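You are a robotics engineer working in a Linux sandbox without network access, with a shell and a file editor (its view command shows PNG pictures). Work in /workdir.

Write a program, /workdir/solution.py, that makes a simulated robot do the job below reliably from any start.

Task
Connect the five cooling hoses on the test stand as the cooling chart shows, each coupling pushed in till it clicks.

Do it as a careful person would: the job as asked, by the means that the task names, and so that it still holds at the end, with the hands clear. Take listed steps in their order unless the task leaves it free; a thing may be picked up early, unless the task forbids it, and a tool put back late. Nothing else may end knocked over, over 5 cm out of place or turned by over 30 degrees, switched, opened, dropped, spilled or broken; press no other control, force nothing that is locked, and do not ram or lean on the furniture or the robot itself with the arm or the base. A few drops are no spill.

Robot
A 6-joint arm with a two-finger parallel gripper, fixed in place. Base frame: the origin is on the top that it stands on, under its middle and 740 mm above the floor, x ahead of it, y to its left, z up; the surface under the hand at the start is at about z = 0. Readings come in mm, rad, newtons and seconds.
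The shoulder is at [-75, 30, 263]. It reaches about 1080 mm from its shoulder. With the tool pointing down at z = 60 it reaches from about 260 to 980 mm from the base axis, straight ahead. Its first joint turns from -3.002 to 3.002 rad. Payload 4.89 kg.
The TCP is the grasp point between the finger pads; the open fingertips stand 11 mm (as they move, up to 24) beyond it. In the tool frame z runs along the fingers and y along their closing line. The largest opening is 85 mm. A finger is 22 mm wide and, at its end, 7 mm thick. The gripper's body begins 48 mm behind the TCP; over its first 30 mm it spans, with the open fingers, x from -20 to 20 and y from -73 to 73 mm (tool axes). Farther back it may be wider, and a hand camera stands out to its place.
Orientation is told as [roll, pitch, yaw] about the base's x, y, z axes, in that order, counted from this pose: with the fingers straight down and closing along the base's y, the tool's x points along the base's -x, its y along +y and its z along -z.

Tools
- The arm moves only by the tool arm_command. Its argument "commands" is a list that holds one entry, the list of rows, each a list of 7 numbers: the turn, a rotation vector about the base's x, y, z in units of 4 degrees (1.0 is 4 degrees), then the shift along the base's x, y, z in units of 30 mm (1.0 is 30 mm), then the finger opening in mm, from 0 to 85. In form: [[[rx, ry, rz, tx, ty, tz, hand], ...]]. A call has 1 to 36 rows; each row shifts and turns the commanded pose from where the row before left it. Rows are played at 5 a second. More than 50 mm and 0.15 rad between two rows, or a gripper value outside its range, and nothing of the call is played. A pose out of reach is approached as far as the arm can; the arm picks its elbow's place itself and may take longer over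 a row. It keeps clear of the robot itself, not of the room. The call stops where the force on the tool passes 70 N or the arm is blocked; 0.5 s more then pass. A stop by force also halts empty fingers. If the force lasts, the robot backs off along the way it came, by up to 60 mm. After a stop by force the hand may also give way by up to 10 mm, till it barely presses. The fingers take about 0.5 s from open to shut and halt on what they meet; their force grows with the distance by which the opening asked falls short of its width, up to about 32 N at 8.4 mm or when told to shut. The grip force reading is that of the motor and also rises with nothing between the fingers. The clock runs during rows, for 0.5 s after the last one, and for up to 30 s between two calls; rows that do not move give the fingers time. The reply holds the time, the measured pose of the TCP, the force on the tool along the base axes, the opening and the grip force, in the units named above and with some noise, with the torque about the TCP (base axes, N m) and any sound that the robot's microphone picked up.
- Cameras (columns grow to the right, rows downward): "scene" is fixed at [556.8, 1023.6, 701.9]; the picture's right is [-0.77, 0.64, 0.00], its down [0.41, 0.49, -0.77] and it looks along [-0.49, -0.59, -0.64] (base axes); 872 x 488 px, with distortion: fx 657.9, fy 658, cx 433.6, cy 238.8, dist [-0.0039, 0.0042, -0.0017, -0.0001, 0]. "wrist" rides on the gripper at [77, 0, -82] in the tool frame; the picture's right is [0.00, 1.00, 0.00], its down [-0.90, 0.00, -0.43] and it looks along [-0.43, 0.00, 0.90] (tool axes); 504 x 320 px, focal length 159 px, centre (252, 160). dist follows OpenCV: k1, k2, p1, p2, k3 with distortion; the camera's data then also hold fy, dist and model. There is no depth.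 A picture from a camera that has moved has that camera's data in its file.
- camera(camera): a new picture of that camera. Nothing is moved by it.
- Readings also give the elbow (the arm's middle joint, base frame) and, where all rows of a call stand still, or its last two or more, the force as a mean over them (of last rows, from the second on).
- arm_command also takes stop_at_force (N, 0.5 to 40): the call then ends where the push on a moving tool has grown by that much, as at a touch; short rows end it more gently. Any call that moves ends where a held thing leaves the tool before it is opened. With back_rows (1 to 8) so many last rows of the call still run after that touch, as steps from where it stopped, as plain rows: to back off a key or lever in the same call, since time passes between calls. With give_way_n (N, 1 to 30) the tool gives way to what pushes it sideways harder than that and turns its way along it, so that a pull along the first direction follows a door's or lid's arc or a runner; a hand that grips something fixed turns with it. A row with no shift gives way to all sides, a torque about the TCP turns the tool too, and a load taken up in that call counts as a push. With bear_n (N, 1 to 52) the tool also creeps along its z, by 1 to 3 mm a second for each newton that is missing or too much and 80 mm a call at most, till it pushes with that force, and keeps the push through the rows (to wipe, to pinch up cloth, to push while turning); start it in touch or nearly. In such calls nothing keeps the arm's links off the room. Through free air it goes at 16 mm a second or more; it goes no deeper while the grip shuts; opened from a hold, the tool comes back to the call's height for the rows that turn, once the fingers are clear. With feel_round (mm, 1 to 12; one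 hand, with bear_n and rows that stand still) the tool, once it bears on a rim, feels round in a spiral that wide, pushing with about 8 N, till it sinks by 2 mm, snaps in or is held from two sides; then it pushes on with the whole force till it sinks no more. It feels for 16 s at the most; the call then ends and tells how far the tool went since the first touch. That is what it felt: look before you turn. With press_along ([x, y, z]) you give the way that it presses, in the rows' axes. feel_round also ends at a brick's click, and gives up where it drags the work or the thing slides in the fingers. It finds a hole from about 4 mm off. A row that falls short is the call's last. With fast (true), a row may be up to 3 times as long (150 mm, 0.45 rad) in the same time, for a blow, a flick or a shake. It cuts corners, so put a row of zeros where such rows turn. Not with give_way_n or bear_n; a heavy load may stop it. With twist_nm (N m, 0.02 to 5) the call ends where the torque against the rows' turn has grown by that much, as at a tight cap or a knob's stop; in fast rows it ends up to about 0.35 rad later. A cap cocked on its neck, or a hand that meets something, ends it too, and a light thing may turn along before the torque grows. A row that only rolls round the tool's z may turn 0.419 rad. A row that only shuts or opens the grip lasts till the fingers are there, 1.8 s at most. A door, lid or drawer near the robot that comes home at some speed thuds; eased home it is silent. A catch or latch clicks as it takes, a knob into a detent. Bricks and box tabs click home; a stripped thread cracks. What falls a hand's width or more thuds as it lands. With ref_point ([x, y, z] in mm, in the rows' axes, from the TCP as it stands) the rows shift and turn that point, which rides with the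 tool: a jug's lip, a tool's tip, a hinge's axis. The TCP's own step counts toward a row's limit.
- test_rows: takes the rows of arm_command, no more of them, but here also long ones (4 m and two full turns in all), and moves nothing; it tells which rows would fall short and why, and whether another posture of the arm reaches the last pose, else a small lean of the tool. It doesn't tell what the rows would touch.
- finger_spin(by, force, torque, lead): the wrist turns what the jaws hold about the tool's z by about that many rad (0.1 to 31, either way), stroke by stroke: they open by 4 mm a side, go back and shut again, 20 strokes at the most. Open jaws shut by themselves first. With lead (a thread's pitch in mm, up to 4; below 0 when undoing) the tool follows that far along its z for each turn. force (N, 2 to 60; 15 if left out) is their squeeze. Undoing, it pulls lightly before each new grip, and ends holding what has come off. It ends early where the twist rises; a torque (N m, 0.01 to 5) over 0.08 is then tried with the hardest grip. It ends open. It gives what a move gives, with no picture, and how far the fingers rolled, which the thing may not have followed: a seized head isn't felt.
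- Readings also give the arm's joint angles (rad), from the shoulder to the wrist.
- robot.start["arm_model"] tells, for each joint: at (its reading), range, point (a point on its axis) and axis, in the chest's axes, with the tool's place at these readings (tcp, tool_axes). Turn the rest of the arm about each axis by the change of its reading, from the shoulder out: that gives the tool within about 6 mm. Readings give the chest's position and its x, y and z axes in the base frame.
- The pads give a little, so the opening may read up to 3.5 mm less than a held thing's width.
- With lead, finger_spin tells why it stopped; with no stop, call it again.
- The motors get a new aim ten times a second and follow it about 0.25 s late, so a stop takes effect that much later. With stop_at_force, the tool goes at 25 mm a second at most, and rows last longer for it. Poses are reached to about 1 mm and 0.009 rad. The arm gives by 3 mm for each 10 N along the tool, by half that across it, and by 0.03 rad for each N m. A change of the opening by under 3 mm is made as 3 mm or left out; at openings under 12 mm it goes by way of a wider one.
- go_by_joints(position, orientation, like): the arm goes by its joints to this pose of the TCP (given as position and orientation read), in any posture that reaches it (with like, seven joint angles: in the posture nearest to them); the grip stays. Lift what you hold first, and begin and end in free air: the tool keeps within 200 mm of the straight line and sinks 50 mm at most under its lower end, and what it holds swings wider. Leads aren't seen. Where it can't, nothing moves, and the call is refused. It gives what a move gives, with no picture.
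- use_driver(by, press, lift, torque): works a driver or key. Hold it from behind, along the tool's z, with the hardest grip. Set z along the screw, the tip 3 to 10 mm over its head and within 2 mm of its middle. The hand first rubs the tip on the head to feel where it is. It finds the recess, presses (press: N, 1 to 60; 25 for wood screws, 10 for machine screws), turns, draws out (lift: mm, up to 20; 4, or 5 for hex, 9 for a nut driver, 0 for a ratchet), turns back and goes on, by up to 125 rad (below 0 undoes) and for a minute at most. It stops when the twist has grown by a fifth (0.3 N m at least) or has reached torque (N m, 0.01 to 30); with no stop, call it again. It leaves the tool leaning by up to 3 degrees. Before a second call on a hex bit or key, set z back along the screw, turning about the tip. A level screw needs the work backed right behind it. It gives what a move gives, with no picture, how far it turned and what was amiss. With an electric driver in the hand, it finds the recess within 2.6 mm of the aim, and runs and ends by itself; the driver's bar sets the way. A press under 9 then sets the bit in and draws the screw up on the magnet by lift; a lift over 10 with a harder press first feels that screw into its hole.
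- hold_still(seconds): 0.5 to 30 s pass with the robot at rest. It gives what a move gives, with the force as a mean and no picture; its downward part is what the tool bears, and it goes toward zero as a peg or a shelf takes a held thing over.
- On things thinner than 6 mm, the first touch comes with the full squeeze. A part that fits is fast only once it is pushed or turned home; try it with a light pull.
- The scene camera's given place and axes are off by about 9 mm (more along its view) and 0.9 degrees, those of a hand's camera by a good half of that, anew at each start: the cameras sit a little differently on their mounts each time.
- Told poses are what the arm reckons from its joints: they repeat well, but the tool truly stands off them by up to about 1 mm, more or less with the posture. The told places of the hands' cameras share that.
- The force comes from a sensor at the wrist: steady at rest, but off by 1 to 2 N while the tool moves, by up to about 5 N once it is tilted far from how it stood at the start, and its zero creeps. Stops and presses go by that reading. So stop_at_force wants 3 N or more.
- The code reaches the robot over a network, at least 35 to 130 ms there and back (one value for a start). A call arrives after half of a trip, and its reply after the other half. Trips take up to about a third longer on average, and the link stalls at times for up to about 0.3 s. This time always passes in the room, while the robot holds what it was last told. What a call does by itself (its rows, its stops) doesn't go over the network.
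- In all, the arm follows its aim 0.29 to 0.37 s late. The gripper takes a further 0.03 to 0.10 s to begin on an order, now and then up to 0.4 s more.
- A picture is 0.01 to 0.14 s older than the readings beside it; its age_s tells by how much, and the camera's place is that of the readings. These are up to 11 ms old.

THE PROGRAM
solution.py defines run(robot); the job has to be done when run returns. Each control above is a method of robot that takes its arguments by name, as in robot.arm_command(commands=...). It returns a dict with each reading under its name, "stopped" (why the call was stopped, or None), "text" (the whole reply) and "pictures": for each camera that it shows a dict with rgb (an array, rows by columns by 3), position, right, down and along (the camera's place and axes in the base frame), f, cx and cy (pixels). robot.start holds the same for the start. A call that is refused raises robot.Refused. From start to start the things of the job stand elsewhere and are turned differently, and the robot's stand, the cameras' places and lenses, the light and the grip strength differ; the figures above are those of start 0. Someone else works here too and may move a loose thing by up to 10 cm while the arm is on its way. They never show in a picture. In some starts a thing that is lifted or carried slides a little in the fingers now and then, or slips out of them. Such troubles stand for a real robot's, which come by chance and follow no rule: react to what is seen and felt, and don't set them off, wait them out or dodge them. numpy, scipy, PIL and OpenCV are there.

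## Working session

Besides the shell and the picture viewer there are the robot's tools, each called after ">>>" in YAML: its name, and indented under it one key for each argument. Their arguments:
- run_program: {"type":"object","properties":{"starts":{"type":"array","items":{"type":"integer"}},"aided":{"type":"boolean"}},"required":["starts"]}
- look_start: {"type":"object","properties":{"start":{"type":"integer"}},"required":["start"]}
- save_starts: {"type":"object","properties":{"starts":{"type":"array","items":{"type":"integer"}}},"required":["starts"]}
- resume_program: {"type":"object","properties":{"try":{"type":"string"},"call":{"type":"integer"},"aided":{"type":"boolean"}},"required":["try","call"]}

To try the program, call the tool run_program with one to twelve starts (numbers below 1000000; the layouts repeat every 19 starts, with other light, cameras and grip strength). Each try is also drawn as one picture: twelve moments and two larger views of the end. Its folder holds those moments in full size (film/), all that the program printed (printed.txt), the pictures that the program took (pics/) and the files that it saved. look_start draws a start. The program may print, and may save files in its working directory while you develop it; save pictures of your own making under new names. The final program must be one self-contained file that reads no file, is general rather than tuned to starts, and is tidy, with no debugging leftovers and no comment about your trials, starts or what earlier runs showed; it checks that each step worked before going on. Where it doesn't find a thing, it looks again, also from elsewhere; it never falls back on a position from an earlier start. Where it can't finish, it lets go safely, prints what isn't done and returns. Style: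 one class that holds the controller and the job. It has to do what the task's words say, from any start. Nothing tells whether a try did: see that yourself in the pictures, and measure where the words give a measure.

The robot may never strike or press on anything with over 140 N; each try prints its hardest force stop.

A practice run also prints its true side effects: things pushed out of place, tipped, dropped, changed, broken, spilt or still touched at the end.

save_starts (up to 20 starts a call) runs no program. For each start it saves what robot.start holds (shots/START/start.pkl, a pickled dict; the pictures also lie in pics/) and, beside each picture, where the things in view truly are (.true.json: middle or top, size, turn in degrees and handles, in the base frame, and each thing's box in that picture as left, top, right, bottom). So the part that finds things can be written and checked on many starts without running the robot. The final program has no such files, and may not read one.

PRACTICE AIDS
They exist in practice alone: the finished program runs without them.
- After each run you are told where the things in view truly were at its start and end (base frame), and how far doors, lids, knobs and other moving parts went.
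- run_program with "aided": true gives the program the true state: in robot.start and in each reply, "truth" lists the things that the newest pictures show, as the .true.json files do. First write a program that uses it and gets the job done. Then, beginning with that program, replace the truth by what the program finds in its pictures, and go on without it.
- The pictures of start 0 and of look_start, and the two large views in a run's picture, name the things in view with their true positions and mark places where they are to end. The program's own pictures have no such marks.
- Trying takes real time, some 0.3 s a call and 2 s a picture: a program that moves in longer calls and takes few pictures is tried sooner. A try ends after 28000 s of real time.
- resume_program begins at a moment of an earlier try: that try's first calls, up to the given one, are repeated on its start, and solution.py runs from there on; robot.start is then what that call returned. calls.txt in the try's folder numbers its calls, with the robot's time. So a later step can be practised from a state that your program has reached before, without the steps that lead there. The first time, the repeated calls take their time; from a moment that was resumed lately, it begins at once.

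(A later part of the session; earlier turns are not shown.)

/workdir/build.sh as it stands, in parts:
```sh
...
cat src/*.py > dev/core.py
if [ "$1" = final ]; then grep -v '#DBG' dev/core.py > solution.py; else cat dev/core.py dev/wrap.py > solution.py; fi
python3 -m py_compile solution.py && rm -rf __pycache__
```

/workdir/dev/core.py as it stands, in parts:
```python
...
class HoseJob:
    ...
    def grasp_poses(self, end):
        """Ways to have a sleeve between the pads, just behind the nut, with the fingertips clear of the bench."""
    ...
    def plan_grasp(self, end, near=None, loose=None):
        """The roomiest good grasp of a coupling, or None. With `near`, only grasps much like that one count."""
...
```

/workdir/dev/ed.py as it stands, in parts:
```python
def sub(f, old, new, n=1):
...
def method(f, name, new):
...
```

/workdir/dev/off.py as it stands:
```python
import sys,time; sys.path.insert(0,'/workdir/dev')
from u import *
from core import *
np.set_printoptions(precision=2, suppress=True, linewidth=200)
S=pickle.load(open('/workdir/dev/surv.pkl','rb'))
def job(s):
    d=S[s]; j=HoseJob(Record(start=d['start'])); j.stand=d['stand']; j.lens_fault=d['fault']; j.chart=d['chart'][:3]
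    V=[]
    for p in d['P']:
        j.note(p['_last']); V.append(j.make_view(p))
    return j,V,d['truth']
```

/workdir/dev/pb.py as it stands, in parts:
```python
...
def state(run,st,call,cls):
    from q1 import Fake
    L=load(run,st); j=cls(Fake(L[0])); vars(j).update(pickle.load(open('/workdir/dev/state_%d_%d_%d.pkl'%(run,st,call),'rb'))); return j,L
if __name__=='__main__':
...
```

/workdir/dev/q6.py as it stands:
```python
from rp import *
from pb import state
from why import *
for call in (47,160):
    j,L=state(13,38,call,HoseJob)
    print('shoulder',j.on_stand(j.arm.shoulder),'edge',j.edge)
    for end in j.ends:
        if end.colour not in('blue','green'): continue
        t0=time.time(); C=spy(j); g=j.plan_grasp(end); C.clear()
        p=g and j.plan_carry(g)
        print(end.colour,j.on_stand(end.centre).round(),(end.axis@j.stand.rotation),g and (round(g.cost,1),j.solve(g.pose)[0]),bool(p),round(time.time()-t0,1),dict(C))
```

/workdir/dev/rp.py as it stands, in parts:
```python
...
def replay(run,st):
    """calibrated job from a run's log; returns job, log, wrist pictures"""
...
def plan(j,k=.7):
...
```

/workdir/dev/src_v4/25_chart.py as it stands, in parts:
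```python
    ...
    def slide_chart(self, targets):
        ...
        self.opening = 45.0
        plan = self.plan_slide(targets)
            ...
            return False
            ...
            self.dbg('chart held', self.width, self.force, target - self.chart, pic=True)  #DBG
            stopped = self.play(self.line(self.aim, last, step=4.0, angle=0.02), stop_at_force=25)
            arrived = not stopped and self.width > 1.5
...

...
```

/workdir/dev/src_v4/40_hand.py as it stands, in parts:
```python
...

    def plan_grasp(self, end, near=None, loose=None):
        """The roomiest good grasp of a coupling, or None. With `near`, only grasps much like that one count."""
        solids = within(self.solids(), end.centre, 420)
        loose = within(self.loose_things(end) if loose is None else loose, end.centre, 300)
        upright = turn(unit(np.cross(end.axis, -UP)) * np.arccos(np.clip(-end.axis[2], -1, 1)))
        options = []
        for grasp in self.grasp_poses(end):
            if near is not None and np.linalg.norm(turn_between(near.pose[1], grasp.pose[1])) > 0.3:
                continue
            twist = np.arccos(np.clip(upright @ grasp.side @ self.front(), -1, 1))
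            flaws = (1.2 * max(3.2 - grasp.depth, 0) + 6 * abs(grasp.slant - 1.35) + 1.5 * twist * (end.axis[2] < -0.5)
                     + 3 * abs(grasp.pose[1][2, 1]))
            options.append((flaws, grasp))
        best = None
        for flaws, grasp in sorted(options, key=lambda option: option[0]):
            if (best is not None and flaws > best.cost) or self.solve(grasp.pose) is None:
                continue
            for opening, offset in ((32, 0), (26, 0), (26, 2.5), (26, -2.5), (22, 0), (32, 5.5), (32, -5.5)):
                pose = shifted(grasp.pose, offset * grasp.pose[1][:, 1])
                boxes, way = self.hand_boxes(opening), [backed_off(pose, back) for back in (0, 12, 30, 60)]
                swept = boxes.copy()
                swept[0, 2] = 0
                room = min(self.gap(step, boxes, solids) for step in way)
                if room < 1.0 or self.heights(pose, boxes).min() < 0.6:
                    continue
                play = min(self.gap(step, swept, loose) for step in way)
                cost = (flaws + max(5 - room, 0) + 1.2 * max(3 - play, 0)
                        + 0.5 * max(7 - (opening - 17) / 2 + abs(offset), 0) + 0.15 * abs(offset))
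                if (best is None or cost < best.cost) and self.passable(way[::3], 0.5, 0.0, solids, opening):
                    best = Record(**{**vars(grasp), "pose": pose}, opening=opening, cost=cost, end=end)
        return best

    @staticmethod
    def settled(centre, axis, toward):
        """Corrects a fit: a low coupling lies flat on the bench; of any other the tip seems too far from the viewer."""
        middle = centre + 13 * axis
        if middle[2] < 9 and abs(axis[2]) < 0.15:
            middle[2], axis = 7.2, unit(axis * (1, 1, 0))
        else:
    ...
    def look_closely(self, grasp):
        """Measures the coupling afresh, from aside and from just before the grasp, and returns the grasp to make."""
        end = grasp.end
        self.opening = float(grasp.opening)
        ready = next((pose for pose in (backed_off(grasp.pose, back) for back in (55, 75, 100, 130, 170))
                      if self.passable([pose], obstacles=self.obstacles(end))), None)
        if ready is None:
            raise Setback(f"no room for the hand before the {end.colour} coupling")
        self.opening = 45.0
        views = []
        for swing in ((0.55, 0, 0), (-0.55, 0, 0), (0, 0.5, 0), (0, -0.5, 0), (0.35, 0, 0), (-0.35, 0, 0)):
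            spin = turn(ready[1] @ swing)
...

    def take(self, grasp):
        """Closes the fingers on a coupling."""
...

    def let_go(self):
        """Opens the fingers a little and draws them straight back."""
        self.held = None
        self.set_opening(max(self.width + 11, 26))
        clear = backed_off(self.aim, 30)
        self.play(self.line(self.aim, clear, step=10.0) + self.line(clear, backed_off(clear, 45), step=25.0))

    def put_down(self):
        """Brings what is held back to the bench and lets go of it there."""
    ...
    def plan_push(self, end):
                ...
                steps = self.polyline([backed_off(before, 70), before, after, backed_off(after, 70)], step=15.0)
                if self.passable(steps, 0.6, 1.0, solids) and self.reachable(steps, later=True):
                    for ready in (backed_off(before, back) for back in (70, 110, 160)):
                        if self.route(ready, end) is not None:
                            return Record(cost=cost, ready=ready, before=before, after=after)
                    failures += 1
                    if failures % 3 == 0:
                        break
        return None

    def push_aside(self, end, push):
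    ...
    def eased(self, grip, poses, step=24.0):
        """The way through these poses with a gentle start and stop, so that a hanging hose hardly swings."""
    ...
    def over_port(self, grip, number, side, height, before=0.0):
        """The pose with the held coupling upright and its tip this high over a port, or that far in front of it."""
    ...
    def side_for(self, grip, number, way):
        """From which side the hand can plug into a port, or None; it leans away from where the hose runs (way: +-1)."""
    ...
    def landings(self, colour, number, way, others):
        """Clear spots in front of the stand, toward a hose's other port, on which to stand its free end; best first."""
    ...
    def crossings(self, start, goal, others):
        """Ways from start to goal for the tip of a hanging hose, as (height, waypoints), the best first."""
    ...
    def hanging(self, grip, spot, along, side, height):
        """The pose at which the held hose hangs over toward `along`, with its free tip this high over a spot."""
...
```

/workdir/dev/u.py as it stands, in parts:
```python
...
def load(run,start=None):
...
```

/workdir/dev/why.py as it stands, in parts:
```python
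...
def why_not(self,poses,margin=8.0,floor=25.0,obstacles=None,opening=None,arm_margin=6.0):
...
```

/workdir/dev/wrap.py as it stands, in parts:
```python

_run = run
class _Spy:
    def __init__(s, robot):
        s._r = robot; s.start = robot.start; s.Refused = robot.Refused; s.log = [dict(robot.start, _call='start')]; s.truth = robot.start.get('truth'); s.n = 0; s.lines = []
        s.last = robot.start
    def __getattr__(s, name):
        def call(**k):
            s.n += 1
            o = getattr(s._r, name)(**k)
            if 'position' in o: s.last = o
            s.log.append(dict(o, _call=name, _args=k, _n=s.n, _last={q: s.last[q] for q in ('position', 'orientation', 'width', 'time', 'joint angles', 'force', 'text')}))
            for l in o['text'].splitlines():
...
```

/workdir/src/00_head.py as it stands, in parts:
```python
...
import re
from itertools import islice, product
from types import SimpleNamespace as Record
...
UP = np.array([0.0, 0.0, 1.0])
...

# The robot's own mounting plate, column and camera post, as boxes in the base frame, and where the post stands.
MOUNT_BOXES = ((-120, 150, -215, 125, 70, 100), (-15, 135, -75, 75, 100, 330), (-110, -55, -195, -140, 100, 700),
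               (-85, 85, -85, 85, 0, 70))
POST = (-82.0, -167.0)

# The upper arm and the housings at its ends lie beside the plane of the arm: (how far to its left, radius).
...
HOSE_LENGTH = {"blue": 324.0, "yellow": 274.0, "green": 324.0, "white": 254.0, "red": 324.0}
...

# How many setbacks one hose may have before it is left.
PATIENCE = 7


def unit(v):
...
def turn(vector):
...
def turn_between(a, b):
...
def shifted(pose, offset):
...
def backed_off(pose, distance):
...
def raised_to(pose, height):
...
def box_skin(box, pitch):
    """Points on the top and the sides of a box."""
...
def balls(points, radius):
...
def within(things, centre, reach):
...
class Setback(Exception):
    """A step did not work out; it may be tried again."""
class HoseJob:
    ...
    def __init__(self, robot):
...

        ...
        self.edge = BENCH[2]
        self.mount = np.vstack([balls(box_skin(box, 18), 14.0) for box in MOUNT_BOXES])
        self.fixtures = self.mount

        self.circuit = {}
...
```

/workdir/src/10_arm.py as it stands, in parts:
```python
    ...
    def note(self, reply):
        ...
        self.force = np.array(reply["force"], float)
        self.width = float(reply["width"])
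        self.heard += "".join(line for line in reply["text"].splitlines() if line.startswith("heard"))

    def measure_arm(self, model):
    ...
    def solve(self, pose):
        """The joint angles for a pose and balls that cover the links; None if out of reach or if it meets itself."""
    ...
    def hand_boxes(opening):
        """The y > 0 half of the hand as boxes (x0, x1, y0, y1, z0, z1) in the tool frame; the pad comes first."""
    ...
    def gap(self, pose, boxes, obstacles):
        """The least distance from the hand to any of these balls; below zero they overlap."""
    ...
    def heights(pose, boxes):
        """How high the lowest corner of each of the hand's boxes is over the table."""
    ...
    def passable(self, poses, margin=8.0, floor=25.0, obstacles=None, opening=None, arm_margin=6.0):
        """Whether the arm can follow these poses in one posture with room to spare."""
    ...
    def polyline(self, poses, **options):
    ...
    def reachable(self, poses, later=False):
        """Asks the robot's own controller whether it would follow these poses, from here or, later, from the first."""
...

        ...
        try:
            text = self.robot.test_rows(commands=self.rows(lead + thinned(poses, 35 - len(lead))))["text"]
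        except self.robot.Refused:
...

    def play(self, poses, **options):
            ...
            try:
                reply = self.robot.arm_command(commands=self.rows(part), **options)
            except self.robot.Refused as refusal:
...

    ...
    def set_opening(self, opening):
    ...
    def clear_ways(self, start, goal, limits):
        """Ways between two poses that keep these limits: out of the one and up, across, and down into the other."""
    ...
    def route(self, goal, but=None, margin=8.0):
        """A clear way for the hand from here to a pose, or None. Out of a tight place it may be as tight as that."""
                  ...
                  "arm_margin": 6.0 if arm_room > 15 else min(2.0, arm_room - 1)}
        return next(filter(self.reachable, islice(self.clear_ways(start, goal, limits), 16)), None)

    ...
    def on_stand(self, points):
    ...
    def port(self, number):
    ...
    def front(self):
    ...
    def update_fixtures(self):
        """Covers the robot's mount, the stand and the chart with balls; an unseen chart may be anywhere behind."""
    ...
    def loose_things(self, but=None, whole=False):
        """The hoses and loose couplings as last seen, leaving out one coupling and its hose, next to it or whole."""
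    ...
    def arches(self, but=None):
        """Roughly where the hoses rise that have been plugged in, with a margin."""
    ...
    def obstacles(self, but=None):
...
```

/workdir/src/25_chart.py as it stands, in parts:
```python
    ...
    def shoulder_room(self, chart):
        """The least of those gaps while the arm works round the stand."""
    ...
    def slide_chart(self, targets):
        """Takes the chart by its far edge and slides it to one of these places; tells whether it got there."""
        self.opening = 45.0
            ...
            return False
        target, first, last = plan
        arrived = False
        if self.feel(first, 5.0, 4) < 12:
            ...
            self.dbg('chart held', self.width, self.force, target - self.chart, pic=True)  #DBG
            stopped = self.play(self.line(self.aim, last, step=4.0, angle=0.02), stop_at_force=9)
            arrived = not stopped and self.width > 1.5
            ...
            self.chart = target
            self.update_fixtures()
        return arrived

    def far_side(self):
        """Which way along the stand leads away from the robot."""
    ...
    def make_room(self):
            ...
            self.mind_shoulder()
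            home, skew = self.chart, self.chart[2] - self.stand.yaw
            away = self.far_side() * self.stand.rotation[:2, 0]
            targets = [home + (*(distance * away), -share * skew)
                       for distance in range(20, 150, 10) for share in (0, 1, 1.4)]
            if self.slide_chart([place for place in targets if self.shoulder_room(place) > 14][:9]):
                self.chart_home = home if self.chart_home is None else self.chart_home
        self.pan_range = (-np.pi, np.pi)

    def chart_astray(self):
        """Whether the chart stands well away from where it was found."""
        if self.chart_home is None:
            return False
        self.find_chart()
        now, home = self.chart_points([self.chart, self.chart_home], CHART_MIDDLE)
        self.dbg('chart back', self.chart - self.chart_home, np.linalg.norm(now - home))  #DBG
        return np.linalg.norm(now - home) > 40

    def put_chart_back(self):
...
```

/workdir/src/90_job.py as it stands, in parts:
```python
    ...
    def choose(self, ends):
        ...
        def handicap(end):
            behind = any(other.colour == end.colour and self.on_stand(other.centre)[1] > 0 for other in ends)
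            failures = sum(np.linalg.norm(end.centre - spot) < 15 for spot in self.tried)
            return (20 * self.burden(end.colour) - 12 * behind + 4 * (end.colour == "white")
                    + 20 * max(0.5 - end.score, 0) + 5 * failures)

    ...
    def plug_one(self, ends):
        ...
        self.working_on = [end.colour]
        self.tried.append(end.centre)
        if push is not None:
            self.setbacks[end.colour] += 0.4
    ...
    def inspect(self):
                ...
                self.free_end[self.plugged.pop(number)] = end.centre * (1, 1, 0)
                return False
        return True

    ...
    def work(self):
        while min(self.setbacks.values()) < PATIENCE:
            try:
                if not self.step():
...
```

```bash
cd /workdir; export PYTHONPATH=dev:$PYTHONPATH; (timeout 900 python3 dev/pb.py 13 51 310 680 > v/pb.txt 2>&1 &) ; python3 - <<'E'
from ed import *
sub('00_head.py','''# The robot's own mounting plate, column and camera post, as boxes in the base frame, and where the post stands.
MOUNT_BOXES = ((-120, 150, -215, 125, 70, 100), (-15, 135, -75, 75, 100, 330), (-110, -55, -195, -140, 100, 700),
               (-85, 85, -85, 85, 0, 70))
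POST = (-82.0, -167.0)
''','''# The robot's own mounting plate, foot, camera post and column, as boxes in the base frame, and where the post stands.
MOUNT_BOXES = ((-120, 150, -215, 125, 70, 100), (-85, 85, -85, 85, 0, 70), (-110, -55, -195, -140, 100, 700))
COLUMN_BOX = (-15, 135, -75, 75, 100, 330)
POST = (-82.0, -167.0)
''')
sub('00_head.py','''        self.mount = np.vstack([balls(box_skin(box, 18), 14.0) for box in MOUNT_BOXES])
''','''        self.mount = np.vstack([balls(box_skin(box, 18), 14.0) for box in MOUNT_BOXES]
                               + [balls(self.arm.shoulder - np.outer(np.arange(0, 150, 25), UP), 82.0)])
''')
sub('30_find.py','for box in MOUNT_BOXES]','for box in (*MOUNT_BOXES, COLUMN_BOX)]')
sub('25_chart.py','stop_at_force=9)','stop_at_force=25)')
E
./build.sh; python3 dev/q6.py; python3 dev/odd.py 13 41 42 45 46 48 52 54 55 56
```

```text
shoulder [556.59 242.9  263.  ] edge -216.0
green [134. 161.   7.] [-0.87  0.5  -0.01] None False 0.6 {}
green [453.  72.   7.] [ 1.    0.07 -0.01] None False 0.2 {}
blue [30. 77.  7.] [-1.   -0.07 -0.02] (np.float64(8.6), array([ 0.85,  0.62,  2.21,  3.09,  1.57, -0.01])) False 1.2 {('side_for', 1421, 'ok'): 1, ('plan_first_end', 1478, 'ok'): 1, ('plan_first_end', 1482, 'ik'): 15, ('plan_first_end', 1478, 'ik'): 6, ('plan_first_end', 1478, 'link16'): 8}
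blue [358. 156.   7.] [ 0.97  0.25 -0.02] None False 0.2 {}
shoulder [556.59 242.9  263.  ] edge -216.0
green [ 79. 119.   7.] [-0.98  0.19 -0.01] (np.float64(1.1), array([0.81, 0.54, 2.21, 2.79, 1.66, 0.21])) False 0.6 {('side_for', 1421, 'ok'): 1, ('plan_first_end', 1478, 'link16'): 9, ('plan_first_end', 1478, 'ik'): 6}
green [414.  72.   8.] [ 1.   -0.09 -0.04] None False 0.5 {}
blue [25. 76.  7.] [-0.99 -0.11 -0.02] None False 1.0 {}
blue [353. 153.   7.] [ 0.93  0.38 -0.01] None False 0.3 {}
== 41 layout 3 rims 0 pushes 0
   [4|9] room [546.22  79.69  -0.05] 140.55 
   [426|584] FAULT white 2 2 6 [ 321. -133.   38.] 0.0 
   [428|585] SETBACK the white coupling slipped out of the fingers 
== 42 layout 4 rims 1 pushes 1
   [201|278] FAULT blue 2 22 48 [335.  56. 357.] 14.5 
   [205|288] hover 14.5 ('err', ([ 1.1, -8.1, -6.5]), 24)
   [228|310] in -4.97 -4.3/7 -3.9/12 -2.6/14 -1.5/16 0.2/17 3.1/14 5.9/12 8.0/11 10.3/10 11.8/13 12.9/16 14.1/20 15.0/23 15.9/24 16.7/24 17.2/26 17.2/27 17.6/29 18.2/29 19.9/24r-3 21.5/24r-6 [-
   [236|321] in 8.52 10.4/1 12.5/1 14.6/1 16.3/2 [-0.5  0.   1.9]  14.5 
   [241|325] SETBACK the blue coupling did not click into WATER FLOW 
== 45 layout 7 rims 0 pushes 0
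== 46 layout 8 rims 0 pushes 0
   [4|10] room [421.3  -27.4   -0.12] 2.13 
   [343|480] SETBACK the fingers did not close on the white coupling alone 
== 48 layout 10 rims 0 pushes 0
   [4|8] room [517.85   4.17   0.25] 19.1 
   [338|448] close yellow 0.45 0.29 tilt 89 ('err', ([-0. , -0.5,  0.2]), 90)
== 52 layout 14 rims 6 pushes 0
   [164] !! heard: thud
   [165|223] FAULT green 2 12 46 [149. 113. 204.] 0.0 
   [167|224] SETBACK the green coupling slipped out of the fingers 
   [169] !! the upper arm leant on something, up to 108 N
   [169] !! stopped in row 6: the arm was blocked (upper arm on something outside); the commanded pose is now the measured one
   [207|273] SETBACK no room to take the green coupling 
   [394|536] FAULT yellow 1 2 6 [ 150. -108.   53.] 14.8 
   [398|542] hover 14.8 ('err', ([  1. ,   2. , -11.5]), 9)
   [446|596] in -7.72 -7.6/9 -6.7/11 -4.7/12 -4.6/20 -4.3/24 -3.4/28r3 -2.8/23r6 -2.2/26r6 -1.8/29r6 -1.3/30r4 -0.4/26 1.9/23r-3 2.9/24r-3 4.2/24r-6 5.0/23r-9 9.3/10r-4 [ 1.9 -3.7  9.5] heard: 
== 54 layout 16 rims 1 pushes 3
== 55 layout 17 rims 1 pushes 0
   [4|6] room [413.1   10.6    0.02] -12.16 
   [11|14] chart held 2.6 [ 0.3 -2.6  0.9] [30.    0.   -0.03] 
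   [13|16] chart slid 2.6 [-0.1 -1.6  0.8] [ 0.14 -0.38 -0.09] 
   [18|24] room [439.1    3.6   -0.02] 9.11 
   [448] !! heard: thud
   [449|619] FAULT white 2 5 36 [ 163. -153.   93.] 0.0 
   [451|620] SETBACK the white coupling slipped out of the fingers 
   [562|770] chart back [27.25 -1.29 -0.03] 28.96 
== 56 layout 18 rims 0 pushes 1
   [293|444] FAULT yellow 2 3 6 [ 348. -186.   45.] 0.0 
   [295|445] SETBACK the yellow coupling slipped out of the fingers 
   [386|577] FAULT red 1 9 10 [420. -17. 102.] 4.5 
   [388|578] SETBACK the red coupling slipped out of the fingers 
```

```bash
cd /workdir; export PYTHONPATH=dev:$PYTHONPATH; python3 - <<'E'
s=open('dev/pb.py').read()
s=s.replace("""; vars(j).update(pickle.load(open('/workdir/dev/state_%d_%d_%d.pkl'%(run,st,call),'rb'))); return j,L""","""; d=pickle.load(open('/workdir/dev/state_%d_%d_%d.pkl'%(run,st,call),'rb')); d.pop('mount'); vars(j).update(d); j.update_fixtures(); return j,L""")
open('dev/pb.py','w').write(s)
E
python3 dev/q6.py; python3 - <<'E'
from rp import *
from why import *
j,L,P=replay(13,52); print(j.chart)
for o in L:
    if 160<=o.get('_n',0)<=172 and o['_call']=='arm_command':
        j.note(o); so=j.solve((j.position,j.rotation))
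        print(o['_n'],len(o['_args']['commands'][0]),j.on_stand(j.position).round(),j.rotation[:,2],j.joints,why_not(j,[(j.position,j.rotation)],0.), so and (j.on_stand(so[1][:,:3])[:,1]+so[1][:,3]).round()[[0,4,7,15,16,23,24]])
E
```

```text
shoulder [556.59 242.9  263.  ] edge -216.0
green [134. 161.   7.] [-0.87  0.5  -0.01] None False 0.7 {}
green [453.  72.   7.] [ 1.    0.07 -0.01] None False 0.2 {}
blue [30. 77.  7.] [-1.   -0.07 -0.02] (np.float64(8.6), array([ 0.85,  0.62,  2.21,  3.09,  1.57, -0.01])) True 3.5 {('side_for', 1421, 'ok'): 1, ('plan_first_end', 1478, 'ok'): 5, ('plan_first_end', 1482, 'ik'): 30, ('plan_first_end', 1478, 'ik'): 3, ('plan_first_end', 1482, 'ok'): 31, ('plan_first_end', 1487, 'ik'): 30, ('plan_first_end', 1487, 'ok'): 2}
blue [358. 156.   7.] [ 0.97  0.25 -0.02] None False 0.2 {}
shoulder [556.59 242.9  263.  ] edge -216.0
green [ 79. 119.   7.] [-0.98  0.19 -0.01] (np.float64(1.1), array([0.81, 0.54, 2.21, 2.79, 1.66, 0.21])) True 0.6 {('side_for', 1421, 'ok'): 1, ('plan_first_end', 1478, 'ok'): 1, ('plan_first_end', 1482, 'ok'): 1, ('plan_first_end', 1487, 'ok'): 2}
green [414.  72.   8.] [ 1.   -0.09 -0.04] None False 0.4 {}
blue [25. 76.  7.] [-0.99 -0.11 -0.02] None False 1.2 {}
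blue [353. 153.   7.] [ 0.93  0.38 -0.01] None False 0.2 {}
[420.58  48.22  -0.13]
160 9 [144. 127.  25.] [-0.07  0.02 -1.  ] [-0.7   0.34  2.7   2.98  1.6   2.67] floor@0/1 [151. 228. 111. 150. 330. 266. 276.]
161 1 [144. 127.  25.] [-0.07  0.01 -1.  ] [-0.69  0.34  2.7   2.98  1.61  2.68] floor@0/1 [154. 230. 111. 151. 331. 267. 277.]
162 6 [144. 128.  65.] [-0.07  0.01 -1.  ] [-0.69  0.13  2.68  2.75  1.61  2.68] ok [154. 230. 112. 207. 348. 323. 333.]
163 12 [149. 112. 205.] [ 0.07  0.32 -0.94] [-0.98 -0.34  2.47  1.89  1.33  2.19] ok [ 61. 158.  72. 359. 364. 446. 454.]
164 1 [149. 113. 205.] [ 0.07  0.32 -0.94] [-0.98 -0.34  2.47  1.89  1.33  2.19] ok [ 61. 158.  72. 359. 364. 446. 454.]
165 1 [149. 113. 204.] [ 0.07  0.32 -0.94] [-0.98 -0.34  2.47  1.89  1.33  2.19] ok [ 61. 158.  72. 359. 364. 446. 454.]
166 1 [149. 112. 204.] [ 0.07  0.32 -0.94] [-0.98 -0.34  2.47  1.89  1.33  2.19] ok [ 61. 158.  72. 359. 364. 446. 454.]
168 1 [149. 112. 204.] [ 0.07  0.32 -0.94] [-0.98 -0.34  2.47  1.89  1.33  2.19] ok [ 61. 158.  72. 359. 364. 446. 454.]
169 6 [145.  78. 273.] [ 0.07  0.33 -0.94] [-1.05 -0.38  2.29  1.66  1.35  2.11] wall@0/1 [ 24. 125.  49. 380. 362. 458. 466.]
171 18 [228.  54. 235.] [-0.    0.95 -0.31] [-1.05  0.42  1.84  1.04  1.08  0.17] ok [-140. -104. -181.   93.  276.  171.  179.]
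```

```bash
cd /workdir; export PYTHONPATH=dev:$PYTHONPATH; sleep 100; cat v/pb.txt; cat > dev/q7.py <<'E'
from rp import *
from pb import state
from why import *
j,L=state(13,51,680,HoseJob)
end=j.ends[0]; print(j.on_stand(end.centre),end.axis)
g=j.plan_grasp(end); print(g.cost,g.side,g.slant,g.opening,j.solve(g.pose)[0])
j.opening=g.opening
print([why_not(j,[backed_off(g.pose,b)],obstacles=j.obstacles(end)) for b in (40,55,75,100,130,170)])
for q in j.grasp_poses(end):
    if q.slant>1.3 and j.solve(q.pose) is not None: print(q.side,round(q.slant,2),[why_not(j,[backed_off(q.pose,b)],obstacles=j.obstacles(end))[:5] for b in (40,55,75,100)])
E
python3 dev/q7.py
```

```text
Setback: the blue coupling slipped out of the fingers
Setback: no clear way to carry the blue hose
Setback: no clear way to carry the blue hose
Setback: no clear way to carry the blue hose
Setback: the blue coupling slipped out of the fingers
saved
[454.57 -95.72  33.93] [ 0.14 -0.28 -0.95]
0.7202408568549805 [-0.   -0.96  0.28] 1.3962634015954636 32 [-0.9   1.15  0.96  1.11  0.95  0.2 ]
['link16@0/1', 'link16@0/1', 'link16@0/1', 'link16@0/1', 'link16@0/1', 'ik@0/1']
[ 0.22 -0.93  0.3 ] 1.5 ['ik@0/', 'ik@0/', 'ik@0/', 'ik@0/']
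[ 0.22 -0.93  0.3 ] 1.4 ['link1', 'link1', 'ik@0/', 'ik@0/']
[ 0.15 -0.94  0.3 ] 1.5 ['link1', 'ik@0/', 'ik@0/', 'ik@0/']
[ 0.15 -0.94  0.3 ] 1.4 ['link1', 'link1', 'link1', 'ik@0/']
[ 0.29 -0.91  0.31] 1.5 ['ik@0/', 'ik@0/', 'ik@0/', 'ik@0/']
[ 0.29 -0.91  0.31] 1.4 ['link1', 'ik@0/', 'ik@0/', 'ik@0/']
[ 0.08 -0.95  0.29] 1.5 ['link1', 'link1', 'ik@0/', 'ik@0/']
[ 0.08 -0.95  0.29] 1.4 ['link1', 'link1', 'link1', 'link1']
[ 0.35 -0.88  0.31] 1.5 ['ik@0/', 'ik@0/', 'ik@0/', 'ik@0/']
[ 0.35 -0.88  0.31] 1.4 ['ik@0/', 'ik@0/', 'ik@0/', 'ik@0/']
[-0.   -0.96  0.28] 1.5 ['link1', 'link1', 'link1', 'ik@0/']
[-0.   -0.96  0.28] 1.4 ['link1', 'link1', 'link1', 'link1']
[ 0.43 -0.85  0.31] 1.4 ['ik@0/', 'ik@0/', 'ik@0/', 'ik@0/']
[-0.12 -0.96  0.26] 1.5 ['link1', 'link1', 'link1', 'link1']
[-0.12 -0.96  0.26] 1.4 ['ok', 'ok', 'ok', 'ok']
[-0.29 -0.93  0.23] 1.5 ['floor', 'ok', 'ok', 'ok']
[-0.29 -0.93  0.23] 1.4 ['ok', 'ok', 'ok', 'ok']
[-0.53 -0.83  0.16] 1.4 ['ok', 'ok', 'ok', 'ok']
```

```bash
cd /workdir; export PYTHONPATH=dev:$PYTHONPATH; python3 - <<'E'
from ed import *
sub('00_head.py','from itertools import islice, product','from itertools import islice, product, takewhile')
sub('00_head.py','''# How many setbacks one hose may have before it is left.
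PATIENCE = 7
''','''# How many setbacks one hose may have before it is left, and how many seconds the whole job may take.
PATIENCE = 7
TIME_LIMIT = 3000.0
''')
sub('10_arm.py','''        self.width = float(reply["width"])
''','''        self.width = float(reply["width"])
        self.time = float(reply["time"])
''')
method('40_hand.py','plan_grasp','''
    def plan_grasp(self, end, near=None, loose=None):
        """The roomiest good grasp of a coupling, or None. With `near`, only grasps much like that one count."""
        solids = within(self.solids(), end.centre, 420)
        everything = self.obstacles(end) if loose is None else np.vstack([self.solids(), loose, self.arches(end)])
        loose = within(self.loose_things(end) if loose is None else loose, end.centre, 300)
        upright = turn(unit(np.cross(end.axis, -UP)) * np.arccos(np.clip(-end.axis[2], -1, 1)))
        options = []
        for grasp in self.grasp_poses(end):
            if near is not None and np.linalg.norm(turn_between(near.pose[1], grasp.pose[1])) > 0.3:
                continue
            twist = np.arccos(np.clip(upright @ grasp.side @ self.front(), -1, 1))
            flaws = (1.2 * max(3.2 - grasp.depth, 0) + 6 * abs(grasp.slant - 1.35) + 1.5 * twist * (end.axis[2] < -0.5)
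                     + 3 * abs(grasp.pose[1][2, 1]))
            repeats = sum(np.linalg.norm(end.centre - spot) < 15 and grasp.side @ side > 0.96 for spot, side in self.tried)
            options.append((flaws + (3 * repeats if near is None else 0), grasp))
        best = None
        for flaws, grasp in sorted(options, key=lambda option: option[0]):
            if (best is not None and flaws > best.cost) or self.solve(grasp.pose) is None:
                continue
            for opening, offset in ((32, 0), (26, 0), (26, 2.5), (26, -2.5), (22, 0), (32, 5.5), (32, -5.5)):
                pose = shifted(grasp.pose, offset * grasp.pose[1][:, 1])
                boxes, way = self.hand_boxes(opening), [backed_off(pose, back) for back in (0, 12, 30, 60)]
                swept = boxes.copy()
                swept[0, 2] = 0
                room = min(self.gap(step, boxes, solids) for step in way)
                if room < 1.0 or self.heights(pose, boxes).min() < 0.6:
                    continue
                play = min(self.gap(step, swept, loose) for step in way)
                cost = (flaws + max(5 - room, 0) + 1.2 * max(3 - play, 0)
                        + 0.5 * max(7 - (opening - 17) / 2 + abs(offset), 0) + 0.15 * abs(offset))
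                if (best is None or cost < best.cost) and self.passable(way[::3], 0.5, 0.0, solids, opening):
                    ready = next((step for step in (backed_off(pose, back) for back in (55, 75, 100, 130, 170))
                                  if self.passable([step], obstacles=everything, opening=opening)), None)
                    if ready is not None or near is not None:
                        best = Record(**{**vars(grasp), "pose": pose}, opening=opening, cost=cost, end=end, ready=ready)
        return best
''')
sub('40_hand.py','''        end = grasp.end
        self.opening = float(grasp.opening)
        ready = next((pose for pose in (backed_off(grasp.pose, back) for back in (55, 75, 100, 130, 170))
                      if self.passable([pose], obstacles=self.obstacles(end))), None)
        if ready is None:
            raise Setback(f"no room for the hand before the {end.colour} coupling")
        self.opening = 45.0
        views = []
''','''        end, ready, views = grasp.end, grasp.ready, []
        self.opening = 45.0
''')
method('40_hand.py','let_go','''
    def let_go(self):
        """Opens the fingers a little and draws them straight back, as far as the arm has room."""
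        self.held = None
        self.set_opening(max(self.width + 11, 26))
        way = [backed_off(self.aim, back) for back in (10, 20, 30, 52, 75)]
        self.play(takewhile(lambda pose: self.passable([pose], -4.0, 0.0, self.fixtures, arm_margin=-2.0), way))
''')
sub('40_hand.py','''                    failures += 1
                    if failures % 3 == 0:
                        break
        return None
''','''XX''')
sub('40_hand.py','''                if self.passable(steps, 0.6, 1.0, solids) and self.reachable(steps, later=True):
                    for ready in (backed_off(before, back) for back in (70, 110, 160)):
                        if self.route(ready, end) is not None:
                            return Record(cost=cost, ready=ready, before=before, after=after)
XX''','''                if not self.passable(steps, 0.6, 1.0, solids):
                    continue
                if self.reachable(steps, later=True):
                    for ready in (backed_off(before, back) for back in (70, 110, 160)):
                        if self.route(ready, end) is not None:
                            return Record(cost=cost, ready=ready, before=before, after=after)
                failures += 1
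                if failures == 12:
                    return None
                if failures % 3 == 0:
                    break
        return None
''')
sub('10_arm.py','islice(self.clear_ways(start, goal, limits), 16)','islice(self.clear_ways(start, goal, limits), 5)')
method('40_hand.py','plan_first_end','''
    def swings(self, grasp, spot, along, side):
        """Clear ways to hang a hose free, take it across and stand its free end on a spot: (poses, hand's side)."""
        end, grip = grasp.end, grasp.grip
        far = next((other.centre for other in self.ends if other.colour == end.colour and other is not end),
                   end.centre - HOSE_LENGTH[end.colour] * end.axis)
        solids, others = self.solids(), self.loose_things(end, whole=True)
        obstacles, lifted = np.vstack([solids, others, self.arches()]), self.lifted(grasp)
        for height, track in self.crossings((end.centre + far) / 2, spot, others)[:4]:
            rest = [self.hanging(grip, point, along, side, height) for point in track[1:]]
            for spin, upright in product((0, 0.6, -0.6, 1.2, -1.2), (0, 150, 250)):
                hung = self.hanging(grip, track[0], along, turn(UP * spin) @ side, height)
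                if self.passable([hung] + rest, 4.0, 15.0, obstacles, steady=False):
                    over = self.eased(grip, [lifted, raised_to(lifted, upright), hung] + rest)
                    high = [pose for pose in over if pose[0][2] > lifted[0][2] + 60]
                    if self.passable(over, 4.0, 15.0, solids) and self.passable(high, 0.0, 15.0, obstacles):
                        yield over
''')
E
git -C /workdir status 2>/dev/null | head -2; grep -n "def swings" -B3 -A3 src/40_hand.py
```

```text
267-        centre = spot - HANG_OUT * along + UP * (HOSE_LENGTH[grip.colour] - HANG_SHORT + height)
268-        return self.holding(grip, centre, -lean @ UP, lean @ side)
269-
270:    def swings(self, grasp, spot, along, side):
271-        """Clear ways to hang a hose free, take it across and stand its free end on a spot: (poses, hand's side)."""
272-        end, grip = grasp.end, grasp.grip
273-        far = next((other.centre for other in self.ends if other.colour == end.colour and other is not end),
```

```bash
cd /workdir; export PYTHONPATH=dev:$PYTHONPATH; python3 - <<'E'
from ed import *
method('40_hand.py','swings','''
    def flights(self, end, grip, number, side, way):
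        """Ways to take a hanging hose across to a spot in front, the best first: (spot, poses across, poses down)."""
        along, before = way * self.stand.rotation[:, 0], self.over_port(grip, number, side, 45, 75)
        far = next((other.centre for other in self.ends if other.colour == end.colour and other is not end),
                   end.centre - HOSE_LENGTH[end.colour] * end.axis)
        solids, others, options = self.solids(), self.loose_things(end, whole=True), []
        for rank, spot in enumerate(self.landings(end.colour, number, way, others)):
            crossings = self.crossings((end.centre + far) / 2, spot, others)[:5]
            for yaw in (0, 0.45, -0.45, 0.8, -0.8):
                aside = turn(UP * yaw) @ side
                landed = self.hanging(grip, spot, along, aside, -15)
                if not self.passable(self.polyline([shifted(landed, 40 * UP), landed, before]), 4.0, 15.0, solids):
                    continue
                for (detour, (height, track)), spin in product(enumerate(crossings), (0, 0.7, -0.7)):
                    sides = [turn(UP * spin) @ aside] + [aside] * (len(track) - 1)
                    hung = [self.hanging(grip, point, along, hand, height) for point, hand in zip(track, sides)]
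                    cost = 1.5 * rank + 2 * abs(yaw) + 0.3 * detour + 3 * abs(spin)
                    options.append((cost, spot, hung, [hung[-1], landed, before]))
        return [option[1:] for option in sorted(options, key=lambda option: option[0])]

    def plan_first_end(self, grasp):
        """How to lift a hose clear, stand its free end on the bench in front and bring the held end before its port."""
        end, grip = grasp.end, grasp.grip
        way = 1 if end.axis @ self.stand.rotation[:, 0] < 0 else -1
        number = self.circuit[end.colour][way < 0]
        side = self.side_for(grip, number, way)
        if side is None:
            return None
        lifted, solids = shifted(grasp.pose, 40 * unit(UP + grasp.side)), self.solids()
        lift = self.eased(grip, [grasp.pose, lifted], 14.0)
        obstacles = np.vstack([solids, self.loose_things(end, whole=True), self.arches()])

        def plans():
            flights = (flight for flight in self.flights(end, grip, number, side, way)
                       if all(self.passable([pose], 4.0, 15.0, obstacles) for pose in flight[1]))
            for (spot, hung, landing), upright in product(islice(flights, 30), (0, 150, 250)):
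                over = self.eased(grip, [lifted, raised_to(lifted, upright)] + hung)
                down = self.eased(grip, landing, 16.0)
                high = [pose for pose in over if pose[0][2] > lifted[0][2] + 60]
                if self.passable(over + down, 4.0, 15.0, solids) and self.passable(high, 0.0, 15.0, obstacles):
                    yield Record(number=number, side=side, legs=(lift, over + hung[-1:] * 5, down), spot=spot)

        return next((plan for plan in islice(plans(), 5) if self.reachable(sum(plan.legs, []), later=True)), None)
''')
sub('90_job.py','''            failures = sum(np.linalg.norm(end.centre - spot) < 15 for spot in self.tried)
''','''            failures = sum(np.linalg.norm(end.centre - spot) < 15 for spot, _ in self.tried)
''')
sub('90_job.py','''        self.tried.append(end.centre)
''','''        self.tried.append((end.centre, np.zeros(3) if grasp is None else grasp.side))
''')
sub('90_job.py','''        while min(self.setbacks.values()) < PATIENCE:
''','''        while min(self.setbacks.values()) < PATIENCE and self.time < TIME_LIMIT:
''')
sub('25_chart.py','''            home, skew = self.chart, self.chart[2] - self.stand.yaw
            away = self.far_side() * self.stand.rotation[:2, 0]
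            targets = [home + (*(distance * away), -share * skew)
                       for distance in range(20, 150, 10) for share in (0, 1, 1.4)]
            if self.slide_chart([place for place in targets if self.shoulder_room(place) > 14][:9]):
                self.chart_home = home if self.chart_home is None else self.chart_home
''','''            if self.chart_home is None:
                self.chart_home = self.chart
            away, skew = self.far_side() * self.stand.rotation[:2, 0], self.chart[2] - self.stand.yaw
            targets = [self.chart + (*(distance * away), -share * skew)
                       for distance in range(20, 150, 10) for share in (0, 1, 1.4)]
            self.slide_chart([place for place in targets if self.shoulder_room(place) > 14][:9])
''')
sub('25_chart.py','''        """Takes the chart by its far edge and slides it to one of these places; tells whether it got there."""''','''        """Takes the chart by its far edge and slides it to one of these places, if the arm can."""''')
sub('25_chart.py','''            return False
        target, first, last = plan''','''            return
        target, first, last = plan''')
sub('25_chart.py','''            self.update_fixtures()
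        return arrived
''','''            self.update_fixtures()
''')
s=open('dev/wrap.py').read()
s=s.replace('''            s.n += 1
''','''            s.n += 1
            if _time.time() - _t0 > WALL_CLOCK: raise SystemError('dev wall clock')
            if s.n % 50 == 0: s.lines.append(f'[{s.n}] clock {_time.time() - _t0:.0f} cpu {_time.process_time():.0f}')
''').replace('_run = run\n','_run = run\nimport time as _time\n_t0 = _time.time(); WALL_CLOCK = 2400\n',1)
open('dev/wrap.py','w').write(s)
s=open('dev/pb.py').read()
s=s.replace("d.pop('mount');","d.pop('mount'); d['tried']=[t if isinstance(t,tuple) else (t,np.zeros(3)) for t in d['tried']];")
open('dev/pb.py','w').write(s)
E
./build.sh; python3 dev/q6.py | cut -c1-330; python3 dev/q7.py | sed -n 2,3p; python3 dev/q4.py | cut -c1-260
```

```text
shoulder [556.59 242.9  263.  ] edge -216.0
green [134. 161.   7.] [-0.87  0.5  -0.01] None False 0.5 {}
green [453.  72.   7.] [ 1.    0.07 -0.01] None False 0.2 {}
blue [30. 77.  7.] [-1.   -0.07 -0.02] (np.float64(8.6), array([ 0.85,  0.62,  2.21,  3.09,  1.57, -0.01])) True 1.6 {('side_for', 1425, 'ok'): 1, ('flights', 1475, 'ok'): 9, ('flights', 1475, 'ik'): 6, ('<genexpr>', 1498, 'ik'): 77, ('<genexpr>', 1498, 'ok'): 159, ('plans', 1503, 'ok'): 2}
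blue [358. 156.   7.] [ 0.97  0.25 -0.02] None False 0.2 {}
shoulder [556.59 242.9  263.  ] edge -216.0
green [ 79. 119.   7.] [-0.98  0.19 -0.01] (np.float64(1.1), array([0.81, 0.54, 2.21, 2.79, 1.66, 0.21])) True 1.0 {('side_for', 1425, 'ok'): 1, ('flights', 1475, 'ok'): 9, ('flights', 1475, 'ik'): 6, ('<genexpr>', 1498, 'ok'): 107, ('<genexpr>', 1498, 'ik'): 11, ('plans', 1503, 'ok'): 2}
green [414.  72.   8.] [ 1.   -0.09 -0.04] None False 0.4 {}
blue [25. 76.  7.] [-0.99 -0.11 -0.02] None False 1.0 {}
blue [353. 153.   7.] [ 0.93  0.38 -0.01] None False 0.2 {}
0.7933985684273767 [-0.   -0.96  0.28] 1.2915436464758039 32 [-0.89  1.08  1.08  1.28  0.97  0.28]
['ok', 'ok', 'ok', 'ok', 'ok', 'link16@0/1']
32 [42.58 -4.22 -0.28] [433.45  -0.67  -0.07]
1 0.0 [(array([62.  ,  0.56,  1.  ]), 18, True), (array([62.  ,  0.56, -1.  ]), 18, True), (array([62. ,  0.6,  1. ]), 21, True), (array([62. ,  0.6, -1. ]), 21, True), (array([62.  ,  0.52,  1.  ]), 15, True), (array([62.  ,  0.64, -1.  ]), 24, True), (array(
0.8 12.0 [(array([62.  ,  0.56,  1.  ]), 10, True), (array([62.  ,  0.56, -1.  ]), 10, True), (array([62. ,  0.6,  1. ]), 13, True), (array([62. ,  0.6, -1. ]), 13, True), (array([62.  ,  0.64, -1.  ]), 16, True), (array([62. ,  0.7, -1. ]), 20, True), (array(
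0.65 21.0 [(array([62. ,  0.6,  1. ]), 9, True), (array([62. ,  0.6, -1. ]), 9, True), (array([62.  ,  0.64, -1.  ]), 12, True), (array([62. ,  0.7, -1. ]), 16, True), (array([54.  ,  0.64, -1.  ]), 10, True), (array([54. ,  0.7, -1. ]), 15, True), (array([75.
0.5 30.0 [(array([62.  ,  0.64, -1.  ]), 11, True), (array([62. ,  0.7, -1. ]), 16, True), (array([54.  ,  0.64, -1.  ]), 9, True), (array([54. ,  0.7, -1. ]), 14, True), (array([75. ,  0.6,  1. ]), 9, True), (array([75. ,  0.6, -1. ]), 9, True), (array([75.  
0.35 40.0 [(array([62.  ,  0.64, -1.  ]), 12, True), (array([62. ,  0.7, -1. ]), 17, True), (array([54.  ,  0.64, -1.  ]), 11, True), (array([54. ,  0.7, -1. ]), 16, True), (array([75. ,  0.6,  1. ]), 11, True), (array([75. ,  0.6, -1. ]), 11, True), (array([7
36 [33.88 -0.63 -0.02] [441.38  16.77   0.  ]
1 0.0 [(array([62. ,  0.6,  1. ]), 12, True), (array([62. ,  0.6, -1. ]), 12, True), (array([62.  ,  0.64, -1.  ]), 15, True), (array([62. ,  0.7, -1. ]), 19, True), (array([54. ,  0.6,  1. ]), 11, True), (array([54.  ,  0.64, -1.  ]), 14, True), (array([54. ,
0.8 7.0 [(array([62. ,  0.6,  1. ]), 13, True), (array([62. ,  0.6, -1. ]), 13, True), (array([62.  ,  0.64, -1.  ]), 16, True), (array([62. ,  0.7, -1. ]), 21, True), (array([54. ,  0.6,  1. ]), 12, True), (array([54.  ,  0.64, -1.  ]), 15, True), (array([54.
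0.65 12.0 [(array([62. ,  0.6,  1. ]), 14, True), (array([62. ,  0.6, -1. ]), 14, True), (array([62.  ,  0.64, -1.  ]), 17, True), (array([62. ,  0.7, -1. ]), 22, True), (array([54. ,  0.6,  1. ]), 13, True), (array([54.  ,  0.64, -1.  ]), 16, True), (array([5
0.5 18.0 [(array([62. ,  0.6,  1. ]), 16, True), (array([62. ,  0.6, -1. ]), 16, True), (array([62.  ,  0.64, -1.  ]), 19, True), (array([62. ,  0.7, -1. ]), 24, True), (array([54. ,  0.6,  1. ]), 14, True), (array([54.  ,  0.64, -1.  ]), 18, True), (array([54
0.35 23.0 [(array([62. ,  0.6,  1. ]), 17, True), (array([62. ,  0.6, -1. ]), 17, True), (array([62.  ,  0.64, -1.  ]), 20, True), (array([62. ,  0.7, -1. ]), 25, True), (array([54. ,  0.6,  1. ]), 16, True), (array([54.  ,  0.64, -1.  ]), 19, True), (array([5
ok 85.0 [-180.  180.]
ok
```

```bash
cd /workdir; ls; cat build.sh; cat dev/wrap.py; wc -l src/*.py
```

```text
build.sh
dev
pics
runs
shots
solution.py
src
start0
v
#!/bin/bash
cd /workdir
cat src/*.py > dev/core.py
if [ "$1" = final ]; then grep -v '#DBG' dev/core.py > solution.py; else cat dev/core.py dev/wrap.py > solution.py; fi
python3 -m py_compile solution.py && rm -rf __pycache__


_run = run
import time as _time
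_t0 = _time.time(); WALL_CLOCK = 2400
class _Spy:
    def __init__(s, robot):
        s._r = robot; s.start = robot.start; s.Refused = robot.Refused; s.log = [dict(robot.start, _call='start')]; s.truth = robot.start.get('truth'); s.n = 0; s.lines = []
        s.last = robot.start
    def __getattr__(s, name):
        def call(**k):
            s.n += 1
            if _time.time() - _t0 > WALL_CLOCK: raise SystemError('dev wall clock')
            if s.n % 50 == 0: s.lines.append(f'[{s.n}] clock {_time.time() - _t0:.0f} cpu {_time.process_time():.0f}')
            o = getattr(s._r, name)(**k)
            if 'position' in o: s.last = o
            s.log.append(dict(o, _call=name, _args=k, _n=s.n, _last={q: s.last[q] for q in ('position', 'orientation', 'width', 'time', 'joint angles', 'force', 'text')}))
            for l in o['text'].splitlines():
                if 'leant' in l or 'out of reach, app' in l or 'thud' in l or (l.startswith('stopped') and 'as much as was asked' not in l): s.lines.append(f'[{s.n}] !! ' + l[:160])
            if o.get('truth') is not None: s.truth = o['truth']
            return o
        return call
def _dbg(self, tag, *a, pic=False):
    r = self.robot
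    if not hasattr(r, 'n'):
        print(tag, *a); return
    if pic: r.camera(camera='scene'); r.log[-1]['_tag'] = tag
    tr = ''
    T = lambda col: [t for t in (r.truth or []) if t['name'] == col + ' coupling']
    def nearest(col, p):
        c = T(col)
        return min(c, key=lambda t: np.linalg.norm(t['centre'] - p)) if c else None
    if tag == 'close':
        e = a[0]; t = nearest(e.colour, e.centre + 13.5 * e.axis)
        a = (e.colour, e.score, a[1], 'tilt %.0f' % np.degrees(np.arccos(abs(e.axis[2]))))
        if t: tr = 'err', ((t['centre'] - e.centre - 13.5 * e.axis) @ self.stand.rotation).round(1), t['tilt']
    if tag == 'hover':
        t = nearest(self.held.colour, a[0])
        if t: tr = 'err', ((t['centre'] - a[0]) @ self.stand.rotation).round(1), t['tilt']
        a = a[1:]
    if tag == 'hang':
        tr = [self.on_stand(t['centre']).round() for t in T(self.held.colour)]
    f = lambda x: round(float(x), 2) if isinstance(x, (float, np.floating)) else x
    line = ' '.join(map(str, (f"[{r.n}|{r.last['time']:.0f}]", tag, *map(f, a), tr))).replace('array', '').replace('np.float64', '')
    r.lines.append(line)
HoseJob.dbg = _dbg
def run(robot):
    import pickle
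    np.set_printoptions(precision=2, suppress=True, linewidth=200)
    spy = _Spy(robot)
    try:
        _run(spy)
    finally:
        open('dbg.txt', 'w').write('\n'.join(spy.lines) + '\n')
        pickle.dump(spy.log, open('log.pkl', 'wb'))
FAULTS = 2
_carry = HoseJob.carry
def _faulty(self, poses):
    r = self.robot
    if FAULTS and hasattr(r, 'lines'):
        if 'rng' not in vars(r):
            r.rng = np.random.default_rng(int(np.asarray(r.start['pictures']['scene']['rgb']).sum())); r.faults = 0
        if r.faults < FAULTS and len(poses) > 4 and r.rng.random() < 0.002 * len(poses) + 0.02:
            r.faults += 1; k = int(r.rng.integers(1, len(poses)))
            self.play(poses[:k]); self.set_opening(26); self.set_opening(0)
            self.dbg('FAULT', self.held.colour, len(self.open_ports(self.held.colour)), k, len(poses), self.on_stand(self.position).round(), self.width)
            return _carry(self, [self.aim])
    return _carry(self, poses)
HoseJob.carry = _faulty
   195 src/00_head.py
   310 src/10_arm.py
   235 src/20_see.py
   116 src/25_chart.py
   338 src/30_find.py
   431 src/40_hand.py
   164 src/90_job.py
  1789 total
```

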